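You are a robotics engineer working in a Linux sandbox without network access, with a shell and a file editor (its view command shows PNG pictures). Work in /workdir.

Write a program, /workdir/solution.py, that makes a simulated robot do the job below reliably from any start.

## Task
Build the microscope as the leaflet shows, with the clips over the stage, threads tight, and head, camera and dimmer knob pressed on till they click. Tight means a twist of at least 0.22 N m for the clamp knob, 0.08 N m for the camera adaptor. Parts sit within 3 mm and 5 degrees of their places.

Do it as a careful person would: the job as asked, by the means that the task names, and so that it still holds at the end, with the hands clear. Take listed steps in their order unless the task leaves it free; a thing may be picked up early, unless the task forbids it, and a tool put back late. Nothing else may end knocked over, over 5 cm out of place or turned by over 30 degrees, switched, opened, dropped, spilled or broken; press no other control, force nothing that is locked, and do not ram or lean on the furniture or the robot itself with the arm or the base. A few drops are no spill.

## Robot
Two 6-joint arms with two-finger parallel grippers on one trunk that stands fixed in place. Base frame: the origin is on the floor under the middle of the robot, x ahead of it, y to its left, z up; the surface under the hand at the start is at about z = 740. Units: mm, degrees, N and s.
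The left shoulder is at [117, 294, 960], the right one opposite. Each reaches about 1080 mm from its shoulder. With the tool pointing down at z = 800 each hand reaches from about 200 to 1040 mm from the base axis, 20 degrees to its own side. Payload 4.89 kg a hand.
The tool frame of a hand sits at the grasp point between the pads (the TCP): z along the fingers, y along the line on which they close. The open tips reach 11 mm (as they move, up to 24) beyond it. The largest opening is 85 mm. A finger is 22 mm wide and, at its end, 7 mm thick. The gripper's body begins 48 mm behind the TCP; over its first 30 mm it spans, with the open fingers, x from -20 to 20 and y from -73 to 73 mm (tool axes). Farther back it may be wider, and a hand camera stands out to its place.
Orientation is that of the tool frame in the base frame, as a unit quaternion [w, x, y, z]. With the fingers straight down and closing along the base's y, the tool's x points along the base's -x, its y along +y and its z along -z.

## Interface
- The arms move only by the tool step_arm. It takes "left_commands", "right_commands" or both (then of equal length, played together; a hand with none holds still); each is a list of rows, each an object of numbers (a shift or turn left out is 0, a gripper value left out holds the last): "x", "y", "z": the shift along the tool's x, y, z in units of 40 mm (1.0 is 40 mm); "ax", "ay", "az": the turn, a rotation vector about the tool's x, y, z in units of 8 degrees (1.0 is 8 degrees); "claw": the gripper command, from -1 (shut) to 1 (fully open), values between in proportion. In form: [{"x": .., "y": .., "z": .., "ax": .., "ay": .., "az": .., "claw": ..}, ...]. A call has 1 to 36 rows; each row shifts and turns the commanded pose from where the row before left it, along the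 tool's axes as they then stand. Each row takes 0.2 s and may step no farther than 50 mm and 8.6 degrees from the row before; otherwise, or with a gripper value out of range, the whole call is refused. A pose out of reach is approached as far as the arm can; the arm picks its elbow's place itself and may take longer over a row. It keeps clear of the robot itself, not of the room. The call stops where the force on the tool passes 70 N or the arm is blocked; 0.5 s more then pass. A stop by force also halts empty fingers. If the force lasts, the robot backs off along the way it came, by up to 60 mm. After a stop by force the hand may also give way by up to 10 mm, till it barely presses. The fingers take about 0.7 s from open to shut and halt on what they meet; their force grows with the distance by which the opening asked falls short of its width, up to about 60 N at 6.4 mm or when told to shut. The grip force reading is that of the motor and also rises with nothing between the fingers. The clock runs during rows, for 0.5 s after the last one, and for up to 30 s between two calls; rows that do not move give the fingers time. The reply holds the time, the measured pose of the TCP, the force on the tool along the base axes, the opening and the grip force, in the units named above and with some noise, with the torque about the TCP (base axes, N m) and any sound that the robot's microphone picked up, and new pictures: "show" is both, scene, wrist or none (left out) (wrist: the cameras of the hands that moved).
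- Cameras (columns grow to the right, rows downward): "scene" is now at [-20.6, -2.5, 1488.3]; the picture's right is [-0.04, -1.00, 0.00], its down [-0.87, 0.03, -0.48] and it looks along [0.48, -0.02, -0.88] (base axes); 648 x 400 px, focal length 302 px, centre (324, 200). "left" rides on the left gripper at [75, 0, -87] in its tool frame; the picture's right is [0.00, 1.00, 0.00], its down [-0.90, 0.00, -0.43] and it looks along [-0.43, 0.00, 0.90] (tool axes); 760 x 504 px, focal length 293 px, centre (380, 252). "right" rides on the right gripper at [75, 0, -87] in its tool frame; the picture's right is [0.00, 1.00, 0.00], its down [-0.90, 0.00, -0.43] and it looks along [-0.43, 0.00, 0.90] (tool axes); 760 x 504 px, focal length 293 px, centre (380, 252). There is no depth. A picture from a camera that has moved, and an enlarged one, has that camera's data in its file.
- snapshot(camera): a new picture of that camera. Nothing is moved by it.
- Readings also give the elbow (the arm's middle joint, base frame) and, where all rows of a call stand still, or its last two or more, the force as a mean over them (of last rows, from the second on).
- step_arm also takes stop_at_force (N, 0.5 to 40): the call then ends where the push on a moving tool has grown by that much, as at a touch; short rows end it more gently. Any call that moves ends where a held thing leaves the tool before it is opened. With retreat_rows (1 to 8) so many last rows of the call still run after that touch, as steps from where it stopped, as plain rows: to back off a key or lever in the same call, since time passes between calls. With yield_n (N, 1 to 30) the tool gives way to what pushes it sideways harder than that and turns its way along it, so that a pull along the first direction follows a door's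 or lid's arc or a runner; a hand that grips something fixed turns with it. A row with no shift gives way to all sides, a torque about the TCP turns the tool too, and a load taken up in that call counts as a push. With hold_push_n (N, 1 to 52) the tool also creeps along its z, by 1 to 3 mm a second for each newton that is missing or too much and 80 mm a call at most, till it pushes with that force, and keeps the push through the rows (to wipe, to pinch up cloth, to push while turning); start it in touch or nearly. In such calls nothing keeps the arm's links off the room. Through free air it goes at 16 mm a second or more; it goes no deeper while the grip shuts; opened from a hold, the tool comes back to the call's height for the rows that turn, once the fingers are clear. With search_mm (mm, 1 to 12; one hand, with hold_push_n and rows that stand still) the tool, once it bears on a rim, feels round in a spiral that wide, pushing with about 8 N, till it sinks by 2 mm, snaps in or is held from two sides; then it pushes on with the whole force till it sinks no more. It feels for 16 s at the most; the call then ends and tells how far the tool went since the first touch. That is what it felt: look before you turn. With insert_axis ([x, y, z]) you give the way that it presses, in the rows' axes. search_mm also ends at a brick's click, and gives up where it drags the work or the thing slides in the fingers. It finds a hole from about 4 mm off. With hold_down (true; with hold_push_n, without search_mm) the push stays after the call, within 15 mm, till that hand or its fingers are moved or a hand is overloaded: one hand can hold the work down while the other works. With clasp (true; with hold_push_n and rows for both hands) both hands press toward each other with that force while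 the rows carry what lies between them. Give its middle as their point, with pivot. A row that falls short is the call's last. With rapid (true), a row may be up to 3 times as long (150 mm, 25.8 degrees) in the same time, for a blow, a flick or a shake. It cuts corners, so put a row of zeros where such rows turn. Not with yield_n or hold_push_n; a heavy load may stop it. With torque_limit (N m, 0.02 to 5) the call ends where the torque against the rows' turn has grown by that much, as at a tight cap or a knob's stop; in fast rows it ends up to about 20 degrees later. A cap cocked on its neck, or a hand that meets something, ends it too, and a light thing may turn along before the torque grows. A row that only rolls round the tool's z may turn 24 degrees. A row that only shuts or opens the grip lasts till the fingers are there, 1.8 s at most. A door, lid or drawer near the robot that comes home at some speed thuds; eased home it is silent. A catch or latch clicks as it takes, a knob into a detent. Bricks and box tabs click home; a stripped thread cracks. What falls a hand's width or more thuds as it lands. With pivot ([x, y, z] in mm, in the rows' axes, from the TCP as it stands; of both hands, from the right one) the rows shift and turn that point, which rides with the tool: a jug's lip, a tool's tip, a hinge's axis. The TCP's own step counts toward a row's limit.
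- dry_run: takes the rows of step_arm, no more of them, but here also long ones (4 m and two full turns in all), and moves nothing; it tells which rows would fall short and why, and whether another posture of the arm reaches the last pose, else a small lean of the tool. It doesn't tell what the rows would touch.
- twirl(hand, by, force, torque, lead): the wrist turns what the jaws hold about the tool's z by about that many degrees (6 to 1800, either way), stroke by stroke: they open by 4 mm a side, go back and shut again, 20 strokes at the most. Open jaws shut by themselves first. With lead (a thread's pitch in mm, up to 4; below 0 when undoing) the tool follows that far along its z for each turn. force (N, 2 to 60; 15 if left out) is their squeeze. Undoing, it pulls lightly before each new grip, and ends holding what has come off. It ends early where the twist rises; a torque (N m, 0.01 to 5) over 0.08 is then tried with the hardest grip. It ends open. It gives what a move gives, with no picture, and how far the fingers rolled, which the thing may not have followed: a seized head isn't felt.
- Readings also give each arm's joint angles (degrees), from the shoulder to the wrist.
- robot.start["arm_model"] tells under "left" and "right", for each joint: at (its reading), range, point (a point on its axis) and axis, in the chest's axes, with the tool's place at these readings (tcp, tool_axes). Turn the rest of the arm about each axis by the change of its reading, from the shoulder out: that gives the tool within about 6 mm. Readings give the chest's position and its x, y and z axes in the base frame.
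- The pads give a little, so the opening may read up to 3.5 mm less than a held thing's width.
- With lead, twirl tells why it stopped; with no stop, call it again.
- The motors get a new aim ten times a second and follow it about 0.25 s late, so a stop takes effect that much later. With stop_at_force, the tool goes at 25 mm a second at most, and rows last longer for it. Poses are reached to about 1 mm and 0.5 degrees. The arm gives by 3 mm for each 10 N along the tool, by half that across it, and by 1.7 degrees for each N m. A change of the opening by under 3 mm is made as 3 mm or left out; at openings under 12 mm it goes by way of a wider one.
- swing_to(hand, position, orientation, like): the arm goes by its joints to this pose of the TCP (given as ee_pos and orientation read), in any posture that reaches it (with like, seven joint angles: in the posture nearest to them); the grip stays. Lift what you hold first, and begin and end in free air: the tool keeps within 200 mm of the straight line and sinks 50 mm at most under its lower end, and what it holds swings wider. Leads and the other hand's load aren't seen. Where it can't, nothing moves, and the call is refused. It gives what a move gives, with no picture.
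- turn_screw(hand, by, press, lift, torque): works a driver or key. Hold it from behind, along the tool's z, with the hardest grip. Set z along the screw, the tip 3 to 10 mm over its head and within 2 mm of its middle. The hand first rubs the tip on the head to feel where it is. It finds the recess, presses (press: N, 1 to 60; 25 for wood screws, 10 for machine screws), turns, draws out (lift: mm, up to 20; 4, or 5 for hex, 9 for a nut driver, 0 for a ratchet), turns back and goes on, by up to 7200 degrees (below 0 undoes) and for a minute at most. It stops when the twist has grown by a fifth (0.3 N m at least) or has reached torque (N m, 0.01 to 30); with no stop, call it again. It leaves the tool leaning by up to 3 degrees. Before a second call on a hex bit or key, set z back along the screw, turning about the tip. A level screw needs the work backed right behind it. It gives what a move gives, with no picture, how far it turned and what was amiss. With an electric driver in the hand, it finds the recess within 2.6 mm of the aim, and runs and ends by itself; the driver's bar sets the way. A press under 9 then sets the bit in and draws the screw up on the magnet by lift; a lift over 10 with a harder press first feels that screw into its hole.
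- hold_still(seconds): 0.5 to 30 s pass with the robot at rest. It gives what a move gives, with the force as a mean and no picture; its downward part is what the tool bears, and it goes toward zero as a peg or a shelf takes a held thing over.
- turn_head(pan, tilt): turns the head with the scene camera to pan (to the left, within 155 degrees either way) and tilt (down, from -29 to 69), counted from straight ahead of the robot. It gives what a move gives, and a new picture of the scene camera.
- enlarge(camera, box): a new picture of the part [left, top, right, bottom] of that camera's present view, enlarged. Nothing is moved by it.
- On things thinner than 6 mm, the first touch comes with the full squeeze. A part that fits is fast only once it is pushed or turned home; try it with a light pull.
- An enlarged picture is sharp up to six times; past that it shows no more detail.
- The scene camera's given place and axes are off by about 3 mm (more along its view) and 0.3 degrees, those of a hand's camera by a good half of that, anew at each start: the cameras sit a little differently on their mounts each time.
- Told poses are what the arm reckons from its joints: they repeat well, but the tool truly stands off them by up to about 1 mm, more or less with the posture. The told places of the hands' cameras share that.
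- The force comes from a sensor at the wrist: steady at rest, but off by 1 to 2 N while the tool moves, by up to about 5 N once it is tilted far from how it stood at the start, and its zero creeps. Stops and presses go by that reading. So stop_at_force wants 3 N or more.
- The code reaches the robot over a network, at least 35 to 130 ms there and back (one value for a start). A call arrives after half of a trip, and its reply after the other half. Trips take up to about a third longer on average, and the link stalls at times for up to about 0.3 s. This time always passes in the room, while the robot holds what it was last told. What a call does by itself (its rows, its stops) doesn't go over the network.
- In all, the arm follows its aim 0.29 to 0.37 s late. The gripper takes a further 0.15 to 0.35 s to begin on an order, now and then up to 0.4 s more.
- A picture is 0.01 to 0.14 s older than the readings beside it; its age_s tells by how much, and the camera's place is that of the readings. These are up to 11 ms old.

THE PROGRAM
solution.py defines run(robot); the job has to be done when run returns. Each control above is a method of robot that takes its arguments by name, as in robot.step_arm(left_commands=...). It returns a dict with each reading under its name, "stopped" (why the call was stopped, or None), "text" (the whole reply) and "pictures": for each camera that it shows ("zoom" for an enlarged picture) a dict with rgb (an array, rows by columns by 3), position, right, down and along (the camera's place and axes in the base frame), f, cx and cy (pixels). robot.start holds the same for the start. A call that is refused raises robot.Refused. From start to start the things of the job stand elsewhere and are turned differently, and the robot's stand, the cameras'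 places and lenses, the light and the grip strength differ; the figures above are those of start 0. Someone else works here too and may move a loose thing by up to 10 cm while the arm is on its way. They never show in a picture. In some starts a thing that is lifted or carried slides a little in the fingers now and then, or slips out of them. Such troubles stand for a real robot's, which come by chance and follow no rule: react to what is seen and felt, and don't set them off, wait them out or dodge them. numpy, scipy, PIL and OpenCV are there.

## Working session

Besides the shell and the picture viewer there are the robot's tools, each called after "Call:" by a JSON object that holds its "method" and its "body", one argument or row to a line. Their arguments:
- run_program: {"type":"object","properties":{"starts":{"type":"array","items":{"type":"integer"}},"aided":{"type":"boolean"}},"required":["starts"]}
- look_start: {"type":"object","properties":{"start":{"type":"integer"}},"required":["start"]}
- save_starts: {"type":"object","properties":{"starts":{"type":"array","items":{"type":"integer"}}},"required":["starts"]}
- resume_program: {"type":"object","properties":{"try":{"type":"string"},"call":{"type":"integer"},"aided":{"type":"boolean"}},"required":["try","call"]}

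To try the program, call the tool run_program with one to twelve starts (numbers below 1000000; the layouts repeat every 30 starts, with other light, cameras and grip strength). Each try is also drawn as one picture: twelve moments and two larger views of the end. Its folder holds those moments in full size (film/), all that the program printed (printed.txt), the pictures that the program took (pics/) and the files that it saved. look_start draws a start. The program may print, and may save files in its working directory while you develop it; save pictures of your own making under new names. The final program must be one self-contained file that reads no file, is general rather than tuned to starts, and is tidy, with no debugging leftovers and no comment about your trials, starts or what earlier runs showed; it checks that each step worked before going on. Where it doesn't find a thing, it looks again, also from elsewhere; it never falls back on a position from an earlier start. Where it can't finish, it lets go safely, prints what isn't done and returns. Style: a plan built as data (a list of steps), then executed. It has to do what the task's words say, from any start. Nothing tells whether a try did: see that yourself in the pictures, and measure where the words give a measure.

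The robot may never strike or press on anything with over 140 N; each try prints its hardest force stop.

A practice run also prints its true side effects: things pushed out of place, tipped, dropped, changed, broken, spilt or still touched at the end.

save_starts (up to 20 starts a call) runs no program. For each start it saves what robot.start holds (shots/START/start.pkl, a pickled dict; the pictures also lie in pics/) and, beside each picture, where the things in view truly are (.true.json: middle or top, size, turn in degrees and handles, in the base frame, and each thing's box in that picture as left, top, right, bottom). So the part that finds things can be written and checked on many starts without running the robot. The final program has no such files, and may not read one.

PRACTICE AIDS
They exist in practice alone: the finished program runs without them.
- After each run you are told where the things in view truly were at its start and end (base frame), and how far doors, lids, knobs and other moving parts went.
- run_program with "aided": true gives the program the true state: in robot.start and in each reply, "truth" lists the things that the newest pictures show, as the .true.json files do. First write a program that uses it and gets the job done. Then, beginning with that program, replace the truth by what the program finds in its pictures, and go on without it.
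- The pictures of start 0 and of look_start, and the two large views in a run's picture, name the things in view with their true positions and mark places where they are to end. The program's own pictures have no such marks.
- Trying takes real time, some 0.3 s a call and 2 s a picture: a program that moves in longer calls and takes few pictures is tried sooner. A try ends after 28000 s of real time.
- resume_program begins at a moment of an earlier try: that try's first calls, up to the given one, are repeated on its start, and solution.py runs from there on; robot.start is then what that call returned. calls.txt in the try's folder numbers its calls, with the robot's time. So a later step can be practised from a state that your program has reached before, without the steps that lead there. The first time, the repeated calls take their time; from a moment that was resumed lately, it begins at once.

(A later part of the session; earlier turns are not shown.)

```bash
cd /workdir && cat src/l_job.py src/k_job.py src/j_plan.py
```

```text
# ---------------------------------------------------------------------------
# Doing the steps
# ---------------------------------------------------------------------------

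SEATED = 2.3        # a part that is no higher than this above its seat sits in it
PITCH = 1.25
CLICK = "snap"      # what the microphone calls it


def span_for(shape):
    return float(np.clip(2.2 * shape.radius + 50, 100, 200))


def on_the_table(part):
    """Where to look first for a part that has fallen."""
    return moved(part.T, (TABLE_TOP + 20 - part.middle[2]) * Z)


class Job(Scheme):
    def __init__(self, robot):
        super().__init__(robot)
        self.todo = list(PLAN)
        self.part = self.move = None        # the part at hand, and how it is being moved
        self.fast = False                   # it has been pressed home, or its thread is tight
        self.presses = 0
        self.doubts = []

    def note(self, *words, **things):
        pass

    # -- Looking

    def screens_for(self, part):
        return [body for body in self.others(part) if body.shape.spacing <= 3 and body.near(part, 60)]

    def restock(self, views=()):
        self.take_stock([step.shape.name for step in self.todo], views)

    def inspect(self, step):
        """Choose a loose part for the step, and find out just how it lies."""
        views = []
        for attempt in range(6):
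            parts = [part for part in self.loose if part.shape is step.shape]
            if self.part not in parts:
                self.part = min(parts, key=lambda part: np.linalg.norm(part.middle - self.mouth(step)), default=None)
            if self.part is not None:
                part, views = self.part, []
                for _ in range(2):
                    views += self.look_round(part.middle, 2, 150 + part.shape.radius, span_for(part.shape) + 50,
                                             eyes=[view.eye for view in views], part=part)
                    seen = self.recognise(part, views)
                    self.note("inspect", seen, views=views, bodies=[part])
                    if seen:
                        return
            if self.part is None or attempt % 2 or not self.seek(self.part):
                self.restock(views)
        raise Trouble(f"no {step.shape.name} is to be seen")

    def sight(self, arm, part, point):
        """Close pictures of a part at the microscope, which is first put where the arm's camera shows it."""
        views, span = [], span_for(part.shape) + 10
        for looker in [looker for looker in (arm, arm.other) if not looker.parked and looker.faces(point)]:
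            close = looker.look(point, span + 10 * len(views))
            if views:
                views.append(self.line_up(close, [part], point))
                continue
            wide = looker.look((point + self.base.middle) / 2, 330)
            fit = self.track([wide], [part], self.base.middle, math.inf, 10.0, level(5, 2))
            if fit.support < FAINT and fit.count > 30:
                raise Displaced("the microscope is no longer where it was")
            self.track([close], [part], point, 50, 4.0, level(1.2, 0.5))
            views.append(close)
        return views

    def see_load(self, arm, views):
        """Find how the part lies between the fingers; it may have slid."""
        held, tool = arm.held, arm.tool
        shape, screens = held.shape, self.screens_for(held)
        pinch = apply(tool, (0, 0, tip_reach(arm.opening) - 5))
        down = -unit(Z - tool[2, 1] * tool[:3, 1])
        slides = np.array([moved(turned(held.T, turn(tool[:3, 1], tip), pinch), sunk * down + aside * np.cross(down, tool[:3, 1]))
                           for tip in range(-24, 25, 6) for aside in range(-4, 5, 2) for sunk in range(-6, 19, 2)])
        search = Search(views, self.tops())
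        search.assume(self.bodies)
        slides = [*slides[np.argsort(-search.marks(shape, slides)[0])[:5]],
                  *(moved(held.T, sunk * down) for sunk in range(0, 21, 4))]
        spin = 3.0 if self.move.hold.across == ALL_ROUND else 0.7
        kept = fit_edges(shape, held.T, views, screens, 3.0, slack((1.0, 0.7, 1.2), (0.5, 0.8, spin), tool))
        fits = [fit_edges(shape, T, views, screens, 3.0, slack((2.0, 1.0, 2.0), (0.7, 3.0, spin), tool))
                for T in slides]
        slid = max(fits, key=lambda fit: fit.support)
        fit = slid if slid.support > (1.2 if len(views) > 1 else 1.6) * kept.support else kept
        self.note("load", [round(f.support, 2) for f in (kept, *fits)], fit.count, apply(fit.T, shape.middle) - held.middle, tool[:3, :3].T @ rotvec(fit.T @ inverse(held.T)), views=views, bodies=[Body(shape, fit.T), *screens], prior=held)
        if fit.support < 0.13 and fit.count > 60:
            raise Trouble(f"the {shape.name} doesn't show between the fingers")
        arm.load.T = inverse(tool) @ fit.T

    def at_seat(self, step):
        """Whether the part at hand was last seen or left at its seat."""
        return self.part is not None and np.linalg.norm((apply(self.part.T, (step.axis, 0, 0)) - self.mouth(step))[:2]) < 25

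    def see_at_seat(self, step):
        """How high above its seat pictures show the part at hand; None if it isn't there."""
        if not self.at_seat(step) or self.move is None:
            return None
        arm, part, shape, joint = self.move.arm, self.part, step.shape, (step.axis, 0, 0)
        for attempt in range(3):
            spin = turn(Z, heading(part.T[:3, 0]) - heading(self.seat(step)[:3, 0]))
            if attempt and not self.look_round(apply(self.seat(step), shape.middle), 1, 170 + shape.radius, 300, arm,
                                               [(arm.tool @ arm.camera.seat)[:3, 3]], part):
                break
            views = self.sight(arm, part, apply(self.seat(step) @ spin, shape.middle))
            if not views:
                continue
            seat = self.seat(step)
            seat = seat @ spin if step.swivels else min(shape.copies(seat), key=lambda T: gap(T, part.T)[1])
            fits = [fit_edges(shape, shift(z=height) @ seat, views, self.screens_for(part), 3.0,
                              slack((0.5, 0.5, 1.5), (0.7, 0.7, 5.0 if step.swivels else 1.5)), pivot=apply(seat, joint))
                    for height in np.linspace(0, step.depth, 2 + min(int(step.depth / 5), 6))]
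            fit = max(fits, key=lambda fit: fit.support * (1.15 if fit is fits[0] else 1.0))
            height = apply(fit.T, joint)[2] - seat[2, 3]
            self.note("check", [round(f.support, 2) for f in fits], fit.count, apply(fit.T, joint) - apply(seat, joint), rotvec(fit.T @ inverse(seat)), views=views, bodies=[Body(shape, fit.T), *self.screens_for(part)])
            if fit.support > 0.22 and fit.count > 40:
                yaw = turn(Z, heading(fit.T[:3, 0]) - heading(seat[:3, 0]))
                part.T = shift(z=height) @ turned(seat, yaw, apply(seat, joint))
                return height
        part.T = on_the_table(part)
        return None

    # -- Handling

    def take(self, move):
        arm, part, shape = move.arm, self.part, self.part.shape
        self.move = move
        self.note("move", move=move)
        arm.other.park()
        arm.travel(part.T @ move.grasp @ shift(z=-BACK), move.opening)
        view = arm.look(part.middle, span_for(shape))
        fit = fit_edges(shape, part.T, [view], self.screens_for(part), 2.5, slack(0.6, 0.7))
        self.note("hover", fit.support, fit.T[:3, 3] - part.T[:3, 3], gap(fit.T, part.T)[1], views=[view], bodies=[Body(shape, fit.T)])
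        if fit.support < (0.12 if self.mishaps else 0.17) and fit.count > 40:
            raise Trouble(f"the {shape.name} is no longer where it was")
        part.T = fit.T
        grasp = part.T @ move.grasp
        arm.ease(grasp @ shift(z=-28), 50)
        arm.ease(grasp, stop_at_force=8)
        if gap(arm.tool, grasp)[0] > 2.5:
            raise Hindered(f"the fingers met something on their way to the {shape.name}")
        width = arm.grip(move.hold.width - move.hold.squeeze)
        self.note("grip", width, move.hold.width, arm.read("gripper_force"), arm.read("force"))
        if not move.hold.fits(width):
            arm.grip(move.opening)
            raise Trouble(f"the fingers did not close on the {shape.name} as expected")
        self.loose.remove(part)
        arm.load = Body(shape, inverse(arm.tool) @ part.T)
        arm.load.T[1, 3] -= apply(arm.load.T @ move.hold.at, (0, 0, (move.hold.low + move.hold.high) / 2))[1]

    def draw_out(self, by):
        """Lift the held part in its seat, unless it resists."""
        arm = self.move.arm
        if arm.slide(moved(arm.aim, by * Z), 25, stop_at_force=8)["stopped"]:
            arm.slide(arm.tool, 25)
            self.let_go()
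            raise Trouble(f"the {self.part.shape.name} sticks where it is")

    def let_go(self):
        """Open the fingers a little and draw back; the part counts as loose again."""
        arm = self.move.arm
        self.part.T, arm.load = arm.held.T, None
        self.loose.append(self.part)
        arm.grip(self.move.hold.opened(NARROW))
        arm.slide(arm.aim @ shift(z=-BACK), 60)

    def put_down(self, goal):
        arm = self.move.arm
        arm.travel(shift(z=HOVER) @ goal @ inverse(arm.load.T))
        if not arm.ease(shift(z=8) @ goal @ inverse(arm.load.T), 20, stop_at_force=4)["stopped"]:
            arm.ease(shift(z=-1.5) @ goal @ inverse(arm.load.T), 10, stop_at_force=4)
        self.let_go()

    def insert(self, step, spin):
        """Bring the held part down into its seat, as far as a light push takes it; False if it stays out."""
        arm = self.move.arm

        def tool_at(height):
            return shift(z=height) @ self.seat(step) @ spin @ inverse(arm.load.T)

        def height():
            return float(apply(arm.held.T, (step.axis, 0, 0))[2] - self.seat(step)[2, 3])

        arm.travel(tool_at(step.depth + HOVER))
        held, mouth = arm.held, self.mouth(step)
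        stops = [tool_at(0) @ turn(Z, yaw) for yaw in range(0, 360, 60 if step.torque else 360)]
        marks = np.concatenate([held.skin[::len(held.shape.skin) // 16], np.tile(mouth + 3 * Z, (6, 1))])
        self.watch(arm, marks, [*stops, tool_at(0) @ shift(z=-BACK - 30)])
        views = self.sight(arm, held, (mouth + held.middle) / 2)
        if views:
            self.see_load(arm, views)
        if not arm.ease(tool_at(step.depth + 6), 25, stop_at_force=5)["stopped"]:
            arm.ease(tool_at(max(step.depth - 18, -1)), 10, stop_at_force=5)
        self.note("touch", height(), step.depth, arm.read("force"))
        entered = max(step.depth - SEATED, step.depth / 2)
        enough = entered if step.clicks or step.torque else min(entered, SEATED)
        for width in (0, 3, 6) if height() < entered else (3, 6):
            if width:
                arm.play([], wait=3, hold_push_n=10, search_mm=width, insert_axis=[float(v) for v in -arm.tool[2, :3]])
                self.note("searched", height(), arm.read("force"))
            if height() < entered and not step.torque:
                arm.slide(moved(arm.aim, -(height() + 8) * Z), 25 if height() > 20 else 10, stop_at_force=14)
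                self.note("down", height(), arm.read("force"))
            if height() < enough:
                return True
        arm.slide(moved(arm.aim, (step.depth + HOVER - height()) * Z), 30)
        return False

    def screw(self, step):
        """Turn the held part till the twist at the wrist is half as much again as its thread needs."""
        arm = self.move.arm
        for _ in range(3):
            reply = self.call("twirl", hand=arm.side, by=1260, force=25, torque=1.5 * step.torque, lead=PITCH)
            arm.aim = arm.tool
            self.note("twirl", arm.held.T[2, 3] - self.seat(step)[2, 3], arm.read("moment"))
            self.fast = "rose to the torque" in reply["text"]
            if self.fast or "hold nothing" in reply["text"]:
                break

    def press(self, step):
        """Press the part home with the finger tips: a soft one lightly on its rim, others till they click."""
        opening, force, speeds = (0, 40, (8, 16, 25)) if step.clicks else (24, 5, (8,))
        arm, top = self.move.arm, apply(self.seat(step), (0, 0, step.press))
        above = frame(-Z, (self.move.goal @ self.move.grasp)[:3, 1], top + (step.depth + 4 + tip_reach(opening)) * Z)
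        arm.travel(moved(above, 25 * Z))
        arm.grip(opening)
        self.presses += 1
        for speed in speeds:
            arm.ease(above, 40)
            arm.ease(moved(above, -(step.depth + 8 + 0.4 * force) * Z), speed, stop_at_force=force)
            self.note("pressed", arm.tool[2, 3] - tip_reach(opening) - top[2], self.sounds, arm.read("force"))
            self.fast = CLICK in self.sounds or not step.clicks
            if self.fast:
                break
        arm.slide(moved(above, 15 * Z), 50)
        arm.grip(WIDEST)

    def take_at_seat(self, step):
        move = Planner(self, self.part, [self.part.T], step.shape.copies(self.seat(step)), 2.0, min(step.slant, 15)).best()
        if move is None:
            raise Trouble(f"there is no room to turn the {step.name}")
        self.take(move)

    def tighten(self, step, height):
        """Take a threaded part anew and screw it on; if it has bound too high, it is first turned back."""
        self.take_at_seat(step)
        if self.fast and height > SEATED:
            self.call("twirl", hand=self.move.arm.side, by=-360 * max(step.depth - height, 1) / PITCH, force=25, lead=-PITCH)
        self.screw(step)
        self.let_go()

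    def swivel(self, step):
        """Turn a part in its hole till it points as it should."""
        self.take_at_seat(step)
        self.draw_out(2.5)
        arm, seat = self.move.arm, self.seat(step)
        by = wrap(heading(seat[:3, 0]) - heading(arm.held.T[:3, 0]))
        arcs = [np.array([turned(arm.aim, turn(Z, yaw), seat[:3, 3]) for yaw in np.linspace(0, way, 2 + int(abs(way) / 6))])
                for way in (by, by - math.copysign(360, by))]
        arm.play(min(arcs, key=lambda arc: np.abs(np.diff(arm.joints(arc), axis=0)).sum())[1:])
        arm.slide(moved(arm.aim, -8 * Z), 10, stop_at_force=8)
        self.let_go()

    def bring(self, step, height=None):
        """Take the part at hand (from so high in its seat) and put it in, or else down where it can be taken better."""
        move, seat = self.plan_move(step, self.part), self.seat(step)
        self.take(move)
        if height is None:
            move.arm.slide(moved(move.arm.aim, 30 * Z), 40)
        else:
            self.draw_out(step.depth + HOVER - height)
        self.fast, self.presses, self.sounds = False, 0, ""
        if gap(move.goal, seat)[0] > 1:
            self.put_down(move.goal)
            return
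        if not any(self.insert(step, inverse(seat) @ move.goal) for _ in range(2)):
            raise Trouble(f"the {step.name} would not go in")
        if step.torque:
            self.screw(step)
        self.let_go()

    # -- Working through the plan

    def advance(self, step):
        """Look how far the step has got, and do what comes next; True if nothing is left to do."""
        height = self.see_at_seat(step)
        self.fast |= step.clicks and CLICK in self.sounds
        pressable = step.press and self.presses < 2
        if height is None:
            self.inspect(step)
            self.bring(step)
        elif height > (step.depth - SEATED if pressable or step.torque else SEATED):
            self.bring(step, height)
        elif pressable and (height > SEATED or not self.fast):
            self.press(step)
        elif step.torque and (height > SEATED or not self.fast):
            self.tighten(step, height)
        elif step.swivels and step.shape.apart(self.part.T, self.seat(step))[1] > 2.5:
            self.swivel(step)
        else:
            return True
        return False

    def recover(self, step, troubles):
        """Get the hands empty and clear after the last of the troubles, and avoid the same move from now on."""
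        trouble, move = troubles[-1], self.move
        self.note("TROUBLE", trouble)
        if move is not None:
            self.mishaps += [(move.arm, T @ move.grasp) for T in (move.start, move.goal)]
        for arm in self.arms:
            if arm.load is not None and isinstance(trouble, Dropped):
                self.let_go()
                self.part.T = on_the_table(self.part)
            elif arm.load is None and arm.room(arm.aim[None])[0] < 15:
                arm.slide(arm.aim @ shift(z=-BACK), 50)
        if isinstance(trouble, Displaced):
            self.find_microscope()
        if move is not None and move.arm.load is not None:
            self.put_down(move.start)
        if isinstance(trouble, Hindered) and sum(isinstance(t, Hindered) for t in troubles) % 2 == 0 and not self.at_seat(step):
            self.restock()

    def do(self, step):
        self.part, self.move, self.mishaps = None, None, []
        self.fast, self.presses, self.sounds = False, 0, ""
        troubles, handled = [], 0
        for _ in range(16):
            try:
                if len(troubles) > handled:
                    handled = len(troubles)
                    self.recover(step, troubles)
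                if self.advance(step):
                    break
            except Exception as trouble:
                troubles.append(trouble)
        else:
            raise Trouble(troubles[-1] if troubles else f"the {step.name} doesn't come to sit as it should")
        if step.clicks and not self.fast:
            self.doubts.append(f"the {step.name} was pressed hard and looks home, but no click was heard")
        self.part.T[2, 3] = self.seat(step)[2, 3]
        self.loose.remove(self.part)
        self.built[step.name] = self.part

    def prepare(self):
        for attempt in range(3):
            try:
                self.find_base()
                self.calibrate()
                self.restock()
                return
            except Trouble:
                if attempt == 2:
                    raise

    def work(self):
        while self.todo:
            self.do(self.todo[0])
            self.todo.pop(0)

    def withdraw(self):
        """Leave nothing in the hands, and the hands clear of the bench."""
        for arm in self.arms:
            with suppress(Trouble):
                if arm.load is not None:
                    self.put_down(self.move.start)
            with suppress(Trouble):
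                if arm.load is not None:
                    arm.slide(moved(arm.aim, (TABLE_TOP - arm.held.bounds[0][2]) * Z), 25, stop_at_force=4)
                    self.let_go()
        for arm in self.arms:
            with suppress(Trouble):
                arm.park()


def run(robot):
    job = Job(robot)
    try:
        job.prepare()
        job.work()
    except Exception as trouble:
        job.note("TROUBLE", trouble)
        print(f"Stopped: {trouble}. Not done: {', '.join(step.name for step in job.todo)}.")
    else:
        print("The microscope is built.")
    job.withdraw()
    for doubt in job.doubts:
        print(f"Not certain: {doubt}.")


# ---------------------------------------------------------------------------
# Deciding on the next move
# ---------------------------------------------------------------------------

SEATS = {"base": np.eye(4), **{step.name: step.seat for step in PLAN}}
AWKWARD = 20.0      # the cost of a Move beyond which a detour is looked for
HOVER = 22.0        # how far above its first touch a part is looked at


class Scheme(Bench):
    def seat(self, step):
        """Where the step's part belongs, going by the part that takes it."""
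        return upright(self.built[step.onto].T @ inverse(SEATS[step.onto]) @ step.seat)

    def mouth(self, step):
        """Where the step's part first meets the part that takes it."""
        return apply(self.seat(step), (step.axis, 0, step.depth))

    def free_spots(self, part):
        """Three places on the mat that have room round them and are easy to reach."""
        steps = np.arange(-255, 256, 15.0)
        points = apply(self.furniture[0].T, [(x, y, 10) for x in steps[2:-2] for y in steps])
        things = [body for body in self.others(part) if body.shape.materials[0] not in (MAT, TABLE)]
        room = np.minimum(clearance(points[:, None] + 12 * Z, 0.0, things, 90.0) - part.shape.radius,
                          clearance(points[:, None] + 120 * Z, 0.0, things, 190.0) - 100)
        handy = (560, np.clip(part.middle[1], -150, 150), TABLE_TOP)
        worth = room - 200 * (room < 15) - 0.15 * np.linalg.norm(points - handy, axis=1)
        spots = []
        for _ in range(3):
            spots.append(points[np.argmax(worth)])
            worth[np.linalg.norm(points - spots[-1], axis=1) < 100] -= 999
        return spots

    def stations(self, part, tilt, spots, height=0.0):
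        """Poses with a given tilt in which the part may be put down, to be taken anew."""
        tilt = moved(tilt, -apply(tilt, part.shape.middle))
        tilt = moved(tilt, (height - apply(tilt, part.shape.corners)[:, 2].min()) * Z)
        return np.array([shift(*spot) @ turn(Z, yaw) @ tilt for spot in spots for yaw in range(0, 360, 30)])

    def _advance(self, step, part, starts, spots):
        """The best Move from one of the starts to the seat, or else to an upright stand on the mat."""
        seat, rise = self.seat(step), step.depth + HOVER
        choices = [(0.0, step.shape.copies(seat), rise, step.slant)]
        if step.swivels and abs(starts[0][2, 2]) < 0.99:
            choices.append((3.0, [seat @ turn(Z, yaw) for yaw in range(0, 360, 15)], rise, step.slant))
        if step.shape.stands and starts[0][2, 2] < 0.99:
            choices.append((4.0, self.stations(part, np.eye(4), spots), HOVER, STEEPEST))
        best = None
        for extra, *goals in choices:
            if best is None or best.cost > 8 + extra:
                move = Planner(self, part, starts, *goals).best()
                if move is not None and move.cost + extra < (math.inf if best is None else best.cost):
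                    best, move.cost = move, move.cost + extra
        return best

    def _relay(self, step, part, spots, rest, limit):
        """A Move that lays the part down so that it goes on from there for less than limit, or None."""
        stations = self.stations(part, rest, spots)
        left = np.arange(len(stations))
        tilted = angle(rest[2, :3], part.T[2, :3])
        ways_down = [(rest, 0.0), (rest, 3.0)] + [(part.T, 1.0), (part.T, 6.0)] * (3 < tilted < 45)
        for _ in range(4):
            onward = self._advance(step, part, stations[left], spots)
            if onward is None or onward.cost > limit:
                return None
            k = np.argmin([sum(gap(T, onward.start)) for T in stations])
            for tilt, height in ways_down:
                move = Planner(self, part, [part.T], self.stations(part, tilt, spots, height)[k:k + 1], HOVER).best()
                if move is not None:
                    return move
            left = [i for i in left if gap(stations[i], onward.start)[1] > 40]
        return None

    def plan_move(self, step, part):
        """The next Move that brings a part toward its seat; it may first have to be laid down more handily."""
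        spots = self.free_spots(part)
        direct = self._advance(step, part, [part.T], spots)
        if direct is not None and direct.cost < AWKWARD:
            return direct
        for rest in part.shape.rests_near(part.T):
            move = self._relay(step, part, spots, rest, math.inf if direct is None else direct.cost - 4) or direct
            if move is not None:
                return move
        raise Trouble(f"there is no room to take the {part.shape.name}")


# ---------------------------------------------------------------------------
# The plan: the leaflet's steps, in its order
# ---------------------------------------------------------------------------

@dataclass(eq=False)
class Step:
    name: str
    onto: str               # the earlier step whose part takes this one
    seat: np.ndarray        # its pose in the finished microscope
    depth: float            # how far it goes on or in after the first touch
    part: str = ""
    axis: float = 0.0       # where along the part's x it is joined
    press: float = 0.0      # the height on it of the face that is pressed to send it home
    clicks: bool = False    # it clicks as it gets there
    torque: float = 0.0     # it has to be screwed this tight, N m
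    swivels: bool = False   # it may go in any way round and be turned there
    slant: float = 50.0     # how far from upright the fingers may hold it

    def __post_init__(self):
        self.shape = KIT[self.part or self.name]


def make_plan():
    head = DECK + 126
    sides = tuple(zip(("left", "right"), CLIP_HOLES, TUBE_HOLES))
    return [
        Step("dimmer knob", "base", shift(*DIMMER_PIN, DECK), 10, press=15, clicks=True, slant=0),
        Step("stage plate", "base", shift(z=DECK - 3), 3, slant=30),
        *(Step(f"{side} stage clip", "base", shift(*hole, DECK - 14) @ turn(Z, heading(hole) + 180), 14,
               "stage clip", swivels=True, slant=60) for side, hole, _ in sides),
        Step("long spacer", "base", shift(COLUMN, 0, DECK), 120, slant=60),
        Step("ring light", "base", shift(z=DECK + 40), 80, axis=COLUMN),
        Step("short spacer", "base", shift(COLUMN, 0, DECK + 68), 52),
        Step("focus arm", "base", shift(z=DECK + 84), 36, axis=COLUMN),
        Step("column washer", "base", shift(COLUMN, 0, DECK + 120), 20, slant=30),
        Step("clamp knob", "base", shift(COLUMN, 0, DECK + 128), 12, torque=0.22, slant=0),
        Step("zoom body", "focus arm", shift(z=DECK + 62), 30, slant=30),
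        Step("head", "zoom body", shift(z=head), 10, press=40, clicks=True, slant=0),
        Step("camera adaptor", "head", shift(PHOTO_PORT, 0, head + 40), 8.5, torque=0.08, slant=0),
        Step("camera", "camera adaptor", shift(PHOTO_PORT, 0, head + 64), 10, press=36.1, clicks=True,
             slant=0),
        *(Step(f"{side} eye tube", "head", shift(*hole, head + 24), 16, "eye tube", slant=20)
          for side, _, hole in sides),
        *(Step(f"{side} eyepiece", f"{side} eye tube", shift(*hole, head + 47), 15, "eyepiece", slant=20)
          for side, _, hole in sides),
        *(Step(f"{side} eye cup", f"{side} eyepiece", shift(*hole, head + 74.1), 10, "eye cup", press=18, slant=20)
          for side, _, hole in sides),
    ]


PLAN = make_plan()
```

```bash
cd /workdir && cat src/g_motion.py src/i_grasp.py
```

```text
# ---------------------------------------------------------------------------
# Moving the arms
# ---------------------------------------------------------------------------

ROW_SHIFT, ROW_TURN, MOST_ROWS = 47.0, 8.2, 36
SAFE_HEIGHT = 860.0     # above any loose part, wherever it has been moved


class Trouble(Exception):
    """Something did not go as planned; the message says what."""


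class Dropped(Trouble):
    """The hand has lost what it held."""


class Hindered(Trouble):
    """The fingers have met something that wasn't known to be there."""


class Displaced(Trouble):
    """The microscope doesn't show where it stood."""


def pointing(yaw, lean=0.0, position=(0, 0, 0)):
    """A tool pose with the fingers down, leaning toward where its camera looks."""
    return frame(-Z, bearing(yaw + 90), position) @ turn(Y, -lean)


def line(A, B):
    return lambda fractions: between(A, B, fractions)


def row_lengths(poses):
    """The steps between poses, in rows at full speed."""
    shifts = np.linalg.norm(np.diff(poses[:, :3, 3], axis=0), axis=1)
    turns = np.linalg.norm(rotvec(poses[:-1, :3, :3].transpose(0, 2, 1) @ poses[1:, :3, :3]), axis=1)
    return np.maximum(shifts / ROW_SHIFT, turns / ROW_TURN) + 1e-6


def sampled(leg):
    """Fractions along a leg of a way, close enough together to check it."""
    return np.linspace(0, 1, 3 + math.ceil(4 * row_lengths(leg(np.linspace(0, 1, 9))).sum()))


def paced(leg, fractions, room):
    """The poses of a leg's rows: slow near things and at both ends."""
    lengths = row_lengths(leg(fractions))
    gone = np.cumsum(lengths) - lengths / 2
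    speed = np.clip(ndimage.minimum_filter1d(room, 7)[1:] / 35, 0.25, 1.0)
    speed = np.minimum(speed, 0.3 + 0.6 * np.minimum(gone, lengths.sum() - gone))
    time = np.concatenate([[0], np.cumsum(lengths / speed)])
    return list(leg(np.interp(np.linspace(0, time[-1], math.ceil(time[-1]) + 1)[1:], time, fractions)))


def hand_room(poses, opening, bodies, load=None, far=35.0):
    """How far the gripper and its load are from the bodies at each pose."""
    points, radii = hand_skin(round(opening))
    if load is not None:
        points, radii = np.concatenate([points, load.skin]), np.concatenate([radii, np.zeros(len(load.shape.skin))])
    return clearance_at(poses, points, radii, bodies, far)


class Arm:
    def __init__(self, rig, side, chain):
        self.rig, self.side, self.chain = rig, side, chain
        self.sign = 1 if side == "left" else -1
        self.aim = self.tool
        self.parking = pointing(0, 0, (340, 300 * self.sign, 1300))
        self.load = None        # the held part and its pose in the tool's frame
        picture = rig.state["pictures"][side]
        self.camera = Camera(side, picture, inverse(self.tool))

    def read(self, key):
        return np.array(self.rig.state[f"{self.side}_{key}"], float)

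    @property
    def tool(self):
        return pose(Rotation.from_quat(np.roll(self.read("orientation"), -1)).as_matrix(), self.read("ee_pos"))

    @property
    def opening(self):
        return float(np.clip(self.read("opening"), 0, WIDEST))

    @property
    def other(self):
        return next(arm for arm in self.rig.arms if arm is not self)

    @property
    def parked(self):
        return gap(self.aim, self.parking)[0] < 5

    @property
    def held(self):
        return Body(self.load.shape, self.tool @ self.load.T)

    def bodies(self, at=None):
        """Its links and fingers, as they are or with the tool at a pose."""
        if at is not None:
            return self.chain.bodies(self.joints(at[None])[0]) + hand_parts(self.opening, at)
        return self.chain.bodies(self.read("joint angles")[self.chain.moving]) + hand_parts(self.opening, self.tool)

    def joints(self, poses):
        return self.chain.solve(poses)[0]

    def elbow_room(self, poses, bodies, far=35.0, alone=False):
        """How far the arm is from the things, the other arm and itself at each pose; -99 where out of reach."""
        q, reached = self.chain.solve(poses)
        room = np.full(len(poses), -99.0)
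        if reached.any():
            poses, balls = poses[reached], self.chain.balls(q[reached])
            other, moving = self.other.bodies(self.other.parking if alone else None), self.chain.ball_joints > 0
            room[reached] = np.minimum.reduce([
                clearance(balls[:, moving], self.chain.ball_radii[moving] + 10, [*bodies, *other, *self.rig.stand], far),
                clearance(apply(poses, HAND_BALLS[:, :3]), HAND_BALLS[:, 3] + 10, other, far),
                self.chain.self_clearance(balls, poses) - 15])
        return room

    def room(self, poses, opening=None):
        """How far hand, arm and load are from everything else at each pose."""
        room = self.elbow_room(poses, self.rig.bodies)
        some = room > -99
        if some.any():
            room[some] = np.minimum(room[some], hand_room(
                poses[some], self.opening if opening is None else opening, [*self.rig.bodies, *self.rig.stand], self.load))
        return room

    def play(self, poses, opening=None, wait=0, **options):
        """Send the tool through poses, one a row; then wait so many rows."""
        rows = []
        for T in poses:
            step = inverse(self.aim) @ T
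            rows.append(dict(zip(("x", "y", "z", "ax", "ay", "az"),
                                 map(float, [*step[:3, 3] / 40, *rotvec(step) / 8]))))
            self.aim = T
        rows += [{} for _ in range(wait)]
        if opening is not None:
            rows[0]["claw"] = float(np.clip(2 * opening / WIDEST - 1, -1, 1))
        held = self.opening
        for first in range(0, len(rows), MOST_ROWS):
            reply = self.rig.call("step_arm", **{f"{self.side}_commands": rows[first:first + MOST_ROWS]}, **options)
            if reply["stopped"]:
                break
        off, askew = gap(self.tool, self.aim)
        if reply["stopped"] or "hold_push_n" in options or off > 1.5 or askew > 1:
            self.aim = self.tool if askew > 1 else pose(self.aim[:3, :3], self.tool[:3, 3])
        if self.load is not None and opening is None and (
                self.opening < max(held - 2.5, 0.4) or "left the tool" in str(reply["stopped"])):
            raise Dropped(f"the {self.load.shape.name} slipped out of the {self.side} hand")
        return reply

    def slide(self, goal, speed=50.0, **options):
        """Go straight to a pose at so many mm a second."""
        shifts, turns = gap(self.aim, goal)
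        count = max(1, math.ceil(max(shifts / min(0.2 * speed, ROW_SHIFT), turns / min(0.1 * speed, ROW_TURN))))
        return self.play(between(self.aim, goal, np.arange(1, count + 1) / count), **options)

    def ease(self, goal, speed=25.0, **options):
        """Slide on to a pose, making up for what the tool now lags behind its aim."""
        return self.slide(self.aim @ inverse(self.tool) @ goal, speed, **options)

    def grip(self, opening):
        if self.play([], opening, wait=3)["stopped"] and abs(self.opening - opening) > 3.5:
            self.play([], opening, wait=3)
        return self.opening

    def _swing(self, A, B):
        q = self.joints(np.array([A, B]))
        return lambda fractions: self.chain.forward(q[0] + np.asarray(fractions)[:, None] * (q[1] - q[0]))

    def _detours(self, start, goal):
        """Stops to try on the way: none, then ever higher above both ends, then to any side as well."""
        low = self.load is not None or np.linalg.norm(start[:2, 3] - goal[:2, 3]) < 60
        if low or min(start[2, 3], goal[2, 3]) > SAFE_HEIGHT:
            yield start, goal
        top = max(start[2, 3], goal[2, 3], 0 if low else SAFE_HEIGHT)
        for rise in (0, 25, 60, 110, 170, 240, 320):
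            yield tuple(moved(T, (top + rise - T[2, 3]) * Z) for T in (start, goal))
        for _ in range(25):
            A, B = (self._way_out(T) for T in (start, goal))
            via = between(start, goal, [RNG.uniform()])[0]
            yield A, pointing(heading(-via[:3, 0]), 0, (*via[:2, 3] + RNG.normal(0, 100, 2), top + RNG.uniform(0, 200))), B

    def _way_out(self, T):
        """A pose some way off T, up or back and to any side, that has room on the straight way there."""
        ways = RNG.uniform(30, 150) * unit(Z - RNG.integers(3, size=(4, 1)) * T[:3, 2] + RNG.normal(0, 0.8, (4, 3)))
        room = self.room(np.array([moved(T, share * way) for way in ways for share in (0.3, 0.6, 1.0)]))
        return moved(T, ways[room.reshape(4, 3).min(1).argmax()])

    def route(self, goal, opening=None, margins=(18, 9, 3)):
        """The rows' poses of a clear way to goal, or None. Near its ends it may pass as close as they are."""
        ends = np.array([self.aim, goal])
        opening = max(self.opening, opening or 0.0)
        room_at_ends = self.room(ends, opening)
        if room_at_ends[1] < 0:
            return None
        for margin, stops in ((margin, stops) for margin in margins for stops in self._detours(*ends)):
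            legs = [(line(ends[0], stops[0]), 0.05), *((self._swing(*pair), 0.25) for pair in zip(stops, stops[1:])),
                    (line(stops[-1], goal), 0.05)]
            rows = {}
            for k in sorted(range(len(legs)), key=lambda k: -legs[k][1]):
                leg, widening = legs[k]
                fractions = sampled(leg)
                poses = leg(fractions)
                room = self.room(poses, opening)
                away = np.linalg.norm(poses[:, None, :3, 3] - ends[:, :3, 3], axis=2) + 60 * np.linalg.norm(
                    poses[:, None, :3, :3] - ends[:, :3, :3], axis=(2, 3))
                needed = (np.minimum(0.7 * room_at_ends, room_at_ends - 1) + widening * away).min(1)
                if (room < np.minimum(margin, needed)).any():
                    break
                rows[k] = paced(leg, fractions, room) if max(gap(poses[0], poses[-1])) > 0.05 else []
            else:
                return [T for k in sorted(rows) for T in rows[k]] or [goal]
        return None

    def follow(self, rows, opening=None):
        """Go along a route; False if there is none."""
        if rows is None:
            return False
        reply = self.play(rows, opening)
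        if reply["stopped"] or gap(self.tool, rows[-1])[0] > 10:
            raise Trouble(f"the {self.side} hand was held up on its way")
        if gap(self.tool, rows[-1])[0] > 2:
            self.ease(rows[-1])
        return True

    def travel(self, goal, opening=None):
        """Go to a pose by a clear way; the other hand parks if it is in the way."""
        other = self.other
        if self.follow(self.route(goal, opening, (18,)), opening):
            return
        if not other.parked and other.load is None:
            other.follow(other.route(other.parking))
        if not self.follow(self.route(goal, opening), opening):
            raise Trouble(f"there is no clear way for the {self.side} hand")

    def park(self):
        if not self.parked:
            self.travel(self.parking)

    def facing(self, point, yaw, lean, distance, row=0.36):
        """The tool pose at which the camera has the point so far off, and so far down its picture."""
        T = pointing(yaw, lean)
        lens = T @ self.camera.seat
        ray = lens[:3, :3] @ unit([0, (row - 0.5) * self.camera.size[1], self.camera.f])
        return moved(T, point - distance * ray - lens[:3, 3])

    def faces(self, point):
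        """Whether the point lies in its camera's picture."""
        seen = apply(inverse(self.tool @ self.camera.seat), point)
        return bool((self.camera.f * np.abs(seen[:2]) < seen[2] * self.camera.size / 2).all())

    def look(self, point, span):
        return self.rig.picture(self.camera, self.tool, point, span)


class Rig:
    """The robot with its arms and cameras; bodies are the things that it keeps clear of."""
    bodies = ()

    def __init__(self, robot):
        self.robot, self.state, self.sounds = robot, dict(robot.start), ""
        chest = pose(np.array(self.state["chest axes"]).T, self.state["chest position"])
        self.stand = [Body(STAND, chest)]
        self.arms = [Arm(self, side, Chain(self.state["arm_model"][side], chest)) for side in ("left", "right")]
        self.head = Camera("scene", self.state["pictures"]["scene"], np.eye(4))

    def call(self, control, **arguments):
        try:
            reply = getattr(self.robot, control)(**arguments)
        except self.robot.Refused as refusal:
            raise Trouble(f"the robot refused: {refusal}") from refusal
        self.state.update(reply)
        self.sounds += str(reply.get("heard") or "")
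        return reply

    def face(self, point):
        """Turn the head to a point, and give the picture."""
        way = point - self.head.seat[:3, 3]
        picture = self.call("turn_head", pan=heading(way), tilt=min(angle(way, Z) - 90, 68.0))["pictures"]["scene"]
        self.head.seat = camera_pose(picture)
        return View(picture, self.head, self.screens())

    def screens(self):
        return [body for arm in self.arms for body in arm.bodies()]

    def picture(self, camera, carrier, point, span):
        """An enlarged picture, span mm high, round a point."""
        seen = apply(inverse(carrier @ camera.seat), point)
        size = camera.size
        half = size * np.clip(camera.f * span / max(seen[2], 1) / size[1], 1 / 6, 1) / 2
        middle = np.clip(size / 2 + camera.f * seen[:2] / max(seen[2], 1), half, size - half)
        box = [float(v) for v in (*(middle - half), *(middle + half))]
        return View(self.call("enlarge", camera=camera.name, box=box)["pictures"]["zoom"], camera, self.screens())


# ---------------------------------------------------------------------------
# Choosing how to take a part, so that it can also be put where it belongs
# ---------------------------------------------------------------------------

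ALL_ROUND = tuple(range(0, 180, 15))


@dataclass(eq=False)
class Hold:
    """Two opposite lines on a part that the pads may close on; they run along the z of the frame at."""
    width: float
    low: float
    high: float
    across: tuple = ALL_ROUND       # headings of the closing line
    at: np.ndarray = field(default_factory=shift)
    squeeze: float = 8.0            # the opening is asked so much under the width
    cost: float = 0.0

    def fits(self, opening):
        """Whether the fingers have stopped where this hold would stop them."""
        return max(self.width - (4.0 if self.squeeze >= 8 else self.squeeze + 1.5), 0.5) < opening < self.width + 2.0

    def opened(self, more):
        return float(np.clip(self.width + more, 12, WIDEST))


HOLDS = {
    "dimmer knob": [Hold(20, 0.5, 14.3)],
    "stage plate": [Hold(56, 1, 11.3)],
    "stage clip": [Hold(14.4, 26.3, 35.3), Hold(14, 14.5, 22.5, cost=1),
                   Hold(1.2, -4.3, 4.3, (90,), shift(28, 0, 23.7) @ SIDEWAYS, cost=2)],
    "long spacer": [Hold(34, 4, 38, (0, 90))],
    "ring light": [Hold(22, 1, 11, (90,), shift(52)), Hold(34, 2, 26, (90,), shift(COLUMN), cost=4)],
    "short spacer": [Hold(34, 2, 14, (0, 90))],
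    "focus arm": [Hold(28, 2, 18, (90,), shift(52)), Hold(54.4, 2.5, 17.5, (90,), cost=3)],
    "column washer": [Hold(31.8, 0.6, 7.4)],
    "clamp knob": [Hold(33.7, 2, 19.4)],
    "zoom body": [Hold(54, 45.5, 70.5, (0,))],
    "head": [Hold(40, 12, 38, (90,), shift(20)), Hold(74.5, 12, 38, (0,), shift(3.4), cost=1)],
    "camera adaptor": [Hold(28, 2, 23.5)],
    "camera": [Hold(36, 6, 34.6)],
    "eye tube": [Hold(28, 17, 37.4)],
    "eyepiece": [Hold(26, 16, 36)],
    "eye cup": [Hold(35, 8.1, 17.4, squeeze=5.0)],
}
STEEPEST = 62.0         # the most that the fingers may slant from straight down
BACK = 45.0             # how far behind its grasp the hand waits
WIDE, NARROW = 14, 6    # by how much the fingers open beyond a part's width


@cache
def bites(hold, slant):
    """Tool poses at one slant, the closing line along y, at which the pads cover enough of the hold; their costs."""
    reach = tip_reach(hold.width)
    aside = np.arange(-9, 12.1, 1.5) * np.sign(slant) if slant % 180 else [0.0]
    tips = np.array([(x, 0, z) for x in aside for z in np.arange(hold.low - 12, hold.high + 9, 1.0 + abs(slant) / 90)])
    poses = np.array([pointing(0, slant, tip) @ shift(z=-reach) for tip in tips])
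    on_pad = apply(np.linalg.inv(poses), np.linspace(hold.low, hold.high, 40)[:, None] * Z) - (0, 0, reach)
    depth = np.minimum.reduce([11 - np.abs(on_pad[..., 0]), -on_pad[..., 2], 36 + on_pad[..., 2]])
    covered = np.clip(depth / 2.5, 0, 1).mean(1) * (hold.high - hold.low)
    costs = hold.cost + 36 / np.clip(covered, 0.1, 16) + 0.03 * covered + 0.02 * np.abs(on_pad[..., 0].mean(1))
    return poses[covered > 3], costs[covered > 3]


def finger_ends(opening):
    return np.array([(x, side * (opening / 2 + y), tip_reach(opening) - back) for side in (1, -1) for y in (0, 6.4)
                     for x, back in ((-11, 2), (-8, 0), (0, 0), (8, 0), (11, 2))])


def slant_of(poses):
    return np.degrees(np.arccos(np.clip(-poses[..., 2, 2], -1, 1)))


def slant_cost(slant):
    return slant / 25 + (slant / 45) ** 2


def nearness(room, least, worth, far=12.0):
    return np.where(room < least, np.inf, worth / np.clip(room, 0.5, far) - worth / far)


@dataclass
class Move:
    """How an arm is to take a part (grasp: the tool in the part's frame) and where it is to put it."""
    arm: Arm
    hold: Hold
    grasp: np.ndarray
    opening: float
    start: np.ndarray
    goal: np.ndarray
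    cost: float


class Planner:
    """Finds the cheapest way to take a part from one of some starts and put it at one of some goals."""

    def __init__(self, bench, part, starts, goals, rise, steepest=STEEPEST):
        self.arms, self.shape, self.rise, self.steepest = bench.arms, part.shape, rise, min(steepest + 3, STEEPEST)
        self.starts, self.goals, self.mishaps = np.asarray(starts), np.asarray(goals), bench.mishaps
        others = bench.others(part)
        self.floor = [body for body in others if body.shape.materials[0] in (MAT, TABLE)]
        self.things = [*without(others, self.floor), *bench.stand]

    def _ways(self, hold, slant):
        """The sides from which a hold may be taken at this slant, and the least that each costs."""
        level = heading(self.starts[0, 2, :3]) * (hold.across == ALL_ROUND)     # one closing line is to be level
        ways = np.array([hold.at @ turn(Z, level + across + side) for across in hold.across for side in (-90, 90)])
        at_start, at_goal = (slant_of(T @ ways @ pointing(0, slant)) for T in (self.starts[0], self.goals[0]))
        fine = (at_start <= STEEPEST) & (at_goal <= self.steepest)
        return ways[fine], (slant_cost(at_start) + slant_cost(at_goal))[fine]

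    def _grasps(self, hold, slant, ways):
        """For each way, the two best bites going by the fingers alone."""
        poses, costs = bites(hold, slant)
        grasps = ways[:, None] @ poses
        costs = np.tile(costs, (len(ways), 1))
        ends = apply(grasps.reshape(-1, 4, 4), finger_ends(hold.opened(NARROW)))
        for places in (self.starts, self.goals):
            room = np.max([clearance(apply(T, ends), 0.0, self.floor + self.things, 12.0)
                           for T in places[::1 + len(places) // 5]], 0)
            costs += nearness(room, 0.7, 4.0).reshape(costs.shape)
        live = np.isfinite(costs)
        if live.any():
            room = clearance_at(np.linalg.inv(grasps[live]), self.shape.skin, 0.0, hand_parts(hold.width + 8)[:2], 4.0)
            costs[live] += nearness(room, 0.7, 3.0, 3.5)
        rows, best = np.arange(len(ways))[:, None], np.argsort(costs, axis=1)[:, :2]
        live = np.isfinite(costs[rows, best])
        return grasps[rows, best][live], bites(hold, slant)[1][best][live]

    def _hand_costs(self, stops, opening):
        """What the nearness of things costs at each row of stops (the first is the deepest)."""
        costs = np.zeros(len(stops[0]))
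        for poses, bodies, least, worth in [(stops[0], self.floor, 0.7, 4.0), (stops[0], self.things, 1.0, 5.0),
                                            *((poses, self.things, 1.0, 2.0) for poses in stops[1:])]:
            live = np.flatnonzero(np.isfinite(costs))
            if len(live):
                costs[live] += nearness(hand_room(poses[live], opening, bodies, far=12.0), least, worth)
        return costs

    def _arm_costs(self, arm, stops, costs):
        costs = costs + slant_cost(slant_of(stops[0])) + 0.002 * np.maximum(-arm.sign * stops[0][:, 1, 3] + 100, 0)
        for T in (T for unlucky, T in self.mishaps if unlucky is arm):
            costs += 3.0 * (np.linalg.norm(stops[0][:, :3] - T[:3], axis=1) < (0.4, 0.4, 0.4, 25)).all(1)
        for poses in (stops[0], stops[-1], stops[0] @ shift(z=-BACK - 15)):
            live = np.flatnonzero(np.isfinite(costs))
            if len(live):
                costs[live] += nearness(arm.elbow_room(poses[live], self.things + self.floor, alone=True), 4, 6.0, 35)
        return costs

    def _end(self, places, grasps, openings, rise):
        """Costs (arm, place, grasp) of having the hand there, and the opening that suits each."""
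        poses = (places[:, None] @ grasps).reshape(-1, 4, 4)
        _, firsts, copies = np.unique(poses.reshape(-1, 16).round(3) + 0.0, axis=0, return_index=True, return_inverse=True)
        poses, copies = poses[firsts], copies.reshape(len(places), -1)
        stops = [poses, poses @ shift(z=-18), poses @ shift(z=-BACK), shift(z=rise / 2) @ poses, shift(z=rise) @ poses]
        choices = np.array([self._hand_costs(stops, opening) + k for k, opening in enumerate(openings)])
        costs = np.array([self._arm_costs(arm, stops, choices.min(0)) for arm in self.arms])
        return costs[:, copies], np.array(openings)[choices.argmin(0)][copies]

    def _try(self, hold, slant, ways):
        grasps, own = self._grasps(hold, slant, ways)
        if not len(grasps):
            return None
        room = clearance_at(np.linalg.inv(grasps), self.shape.skin, 0.0, hand_parts(hold.width + 8), 4.0)
        own = own + nearness(room, 0.7, 3.0, 3.5)
        picks, openings = self._end(self.starts, grasps, [hold.opened(WIDE), hold.opened(NARROW)], 30)
        live = np.flatnonzero(np.isfinite(picks.min((0, 1)) + own))
        if not len(live):
            return None
        grasps, picks, openings = grasps[live], picks[..., live] + own[live], openings[:, live]
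        puts = self._end(self.goals, grasps, [hold.opened(NARROW)], self.rise)[0]
        totals = picks.min(1)[:, None] + puts
        for k, arm in enumerate(self.arms):
            totals[k] += 0.3 * arm.parked + 0.3 * np.linalg.norm(
                (self.goals[:, None] @ grasps)[..., :2, 0]
                - (self.starts[picks[k].argmin(0)] @ grasps)[:, :2, 0], axis=-1)
        k, goal, grasp = np.unravel_index(np.argmin(totals), totals.shape)
        start = picks[k, :, grasp].argmin()
        return Move(self.arms[k], hold, grasps[grasp], openings[start, grasp], self.starts[start], self.goals[goal],
                    totals[k, goal, grasp])

    def best(self):
        """The best Move, or None."""
        options = []
        for hold, slant in itertools.product(HOLDS[self.shape.name], range(-165, 181, 15)):
            ways, costs = self._ways(hold, slant)
            if len(ways) and len(bites(hold, slant)[1]):
                options.append((costs.min() + bites(hold, slant)[1].min(), hold, slant, ways))
        best = None
        for bound, *option in sorted(options, key=lambda option: option[0]):
            if best is not None and bound > best.cost - 0.7:
                break
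            move = self._try(*option)
            if move is not None and move.cost < (math.inf if best is None else best.cost):
                best = move
        return best
```

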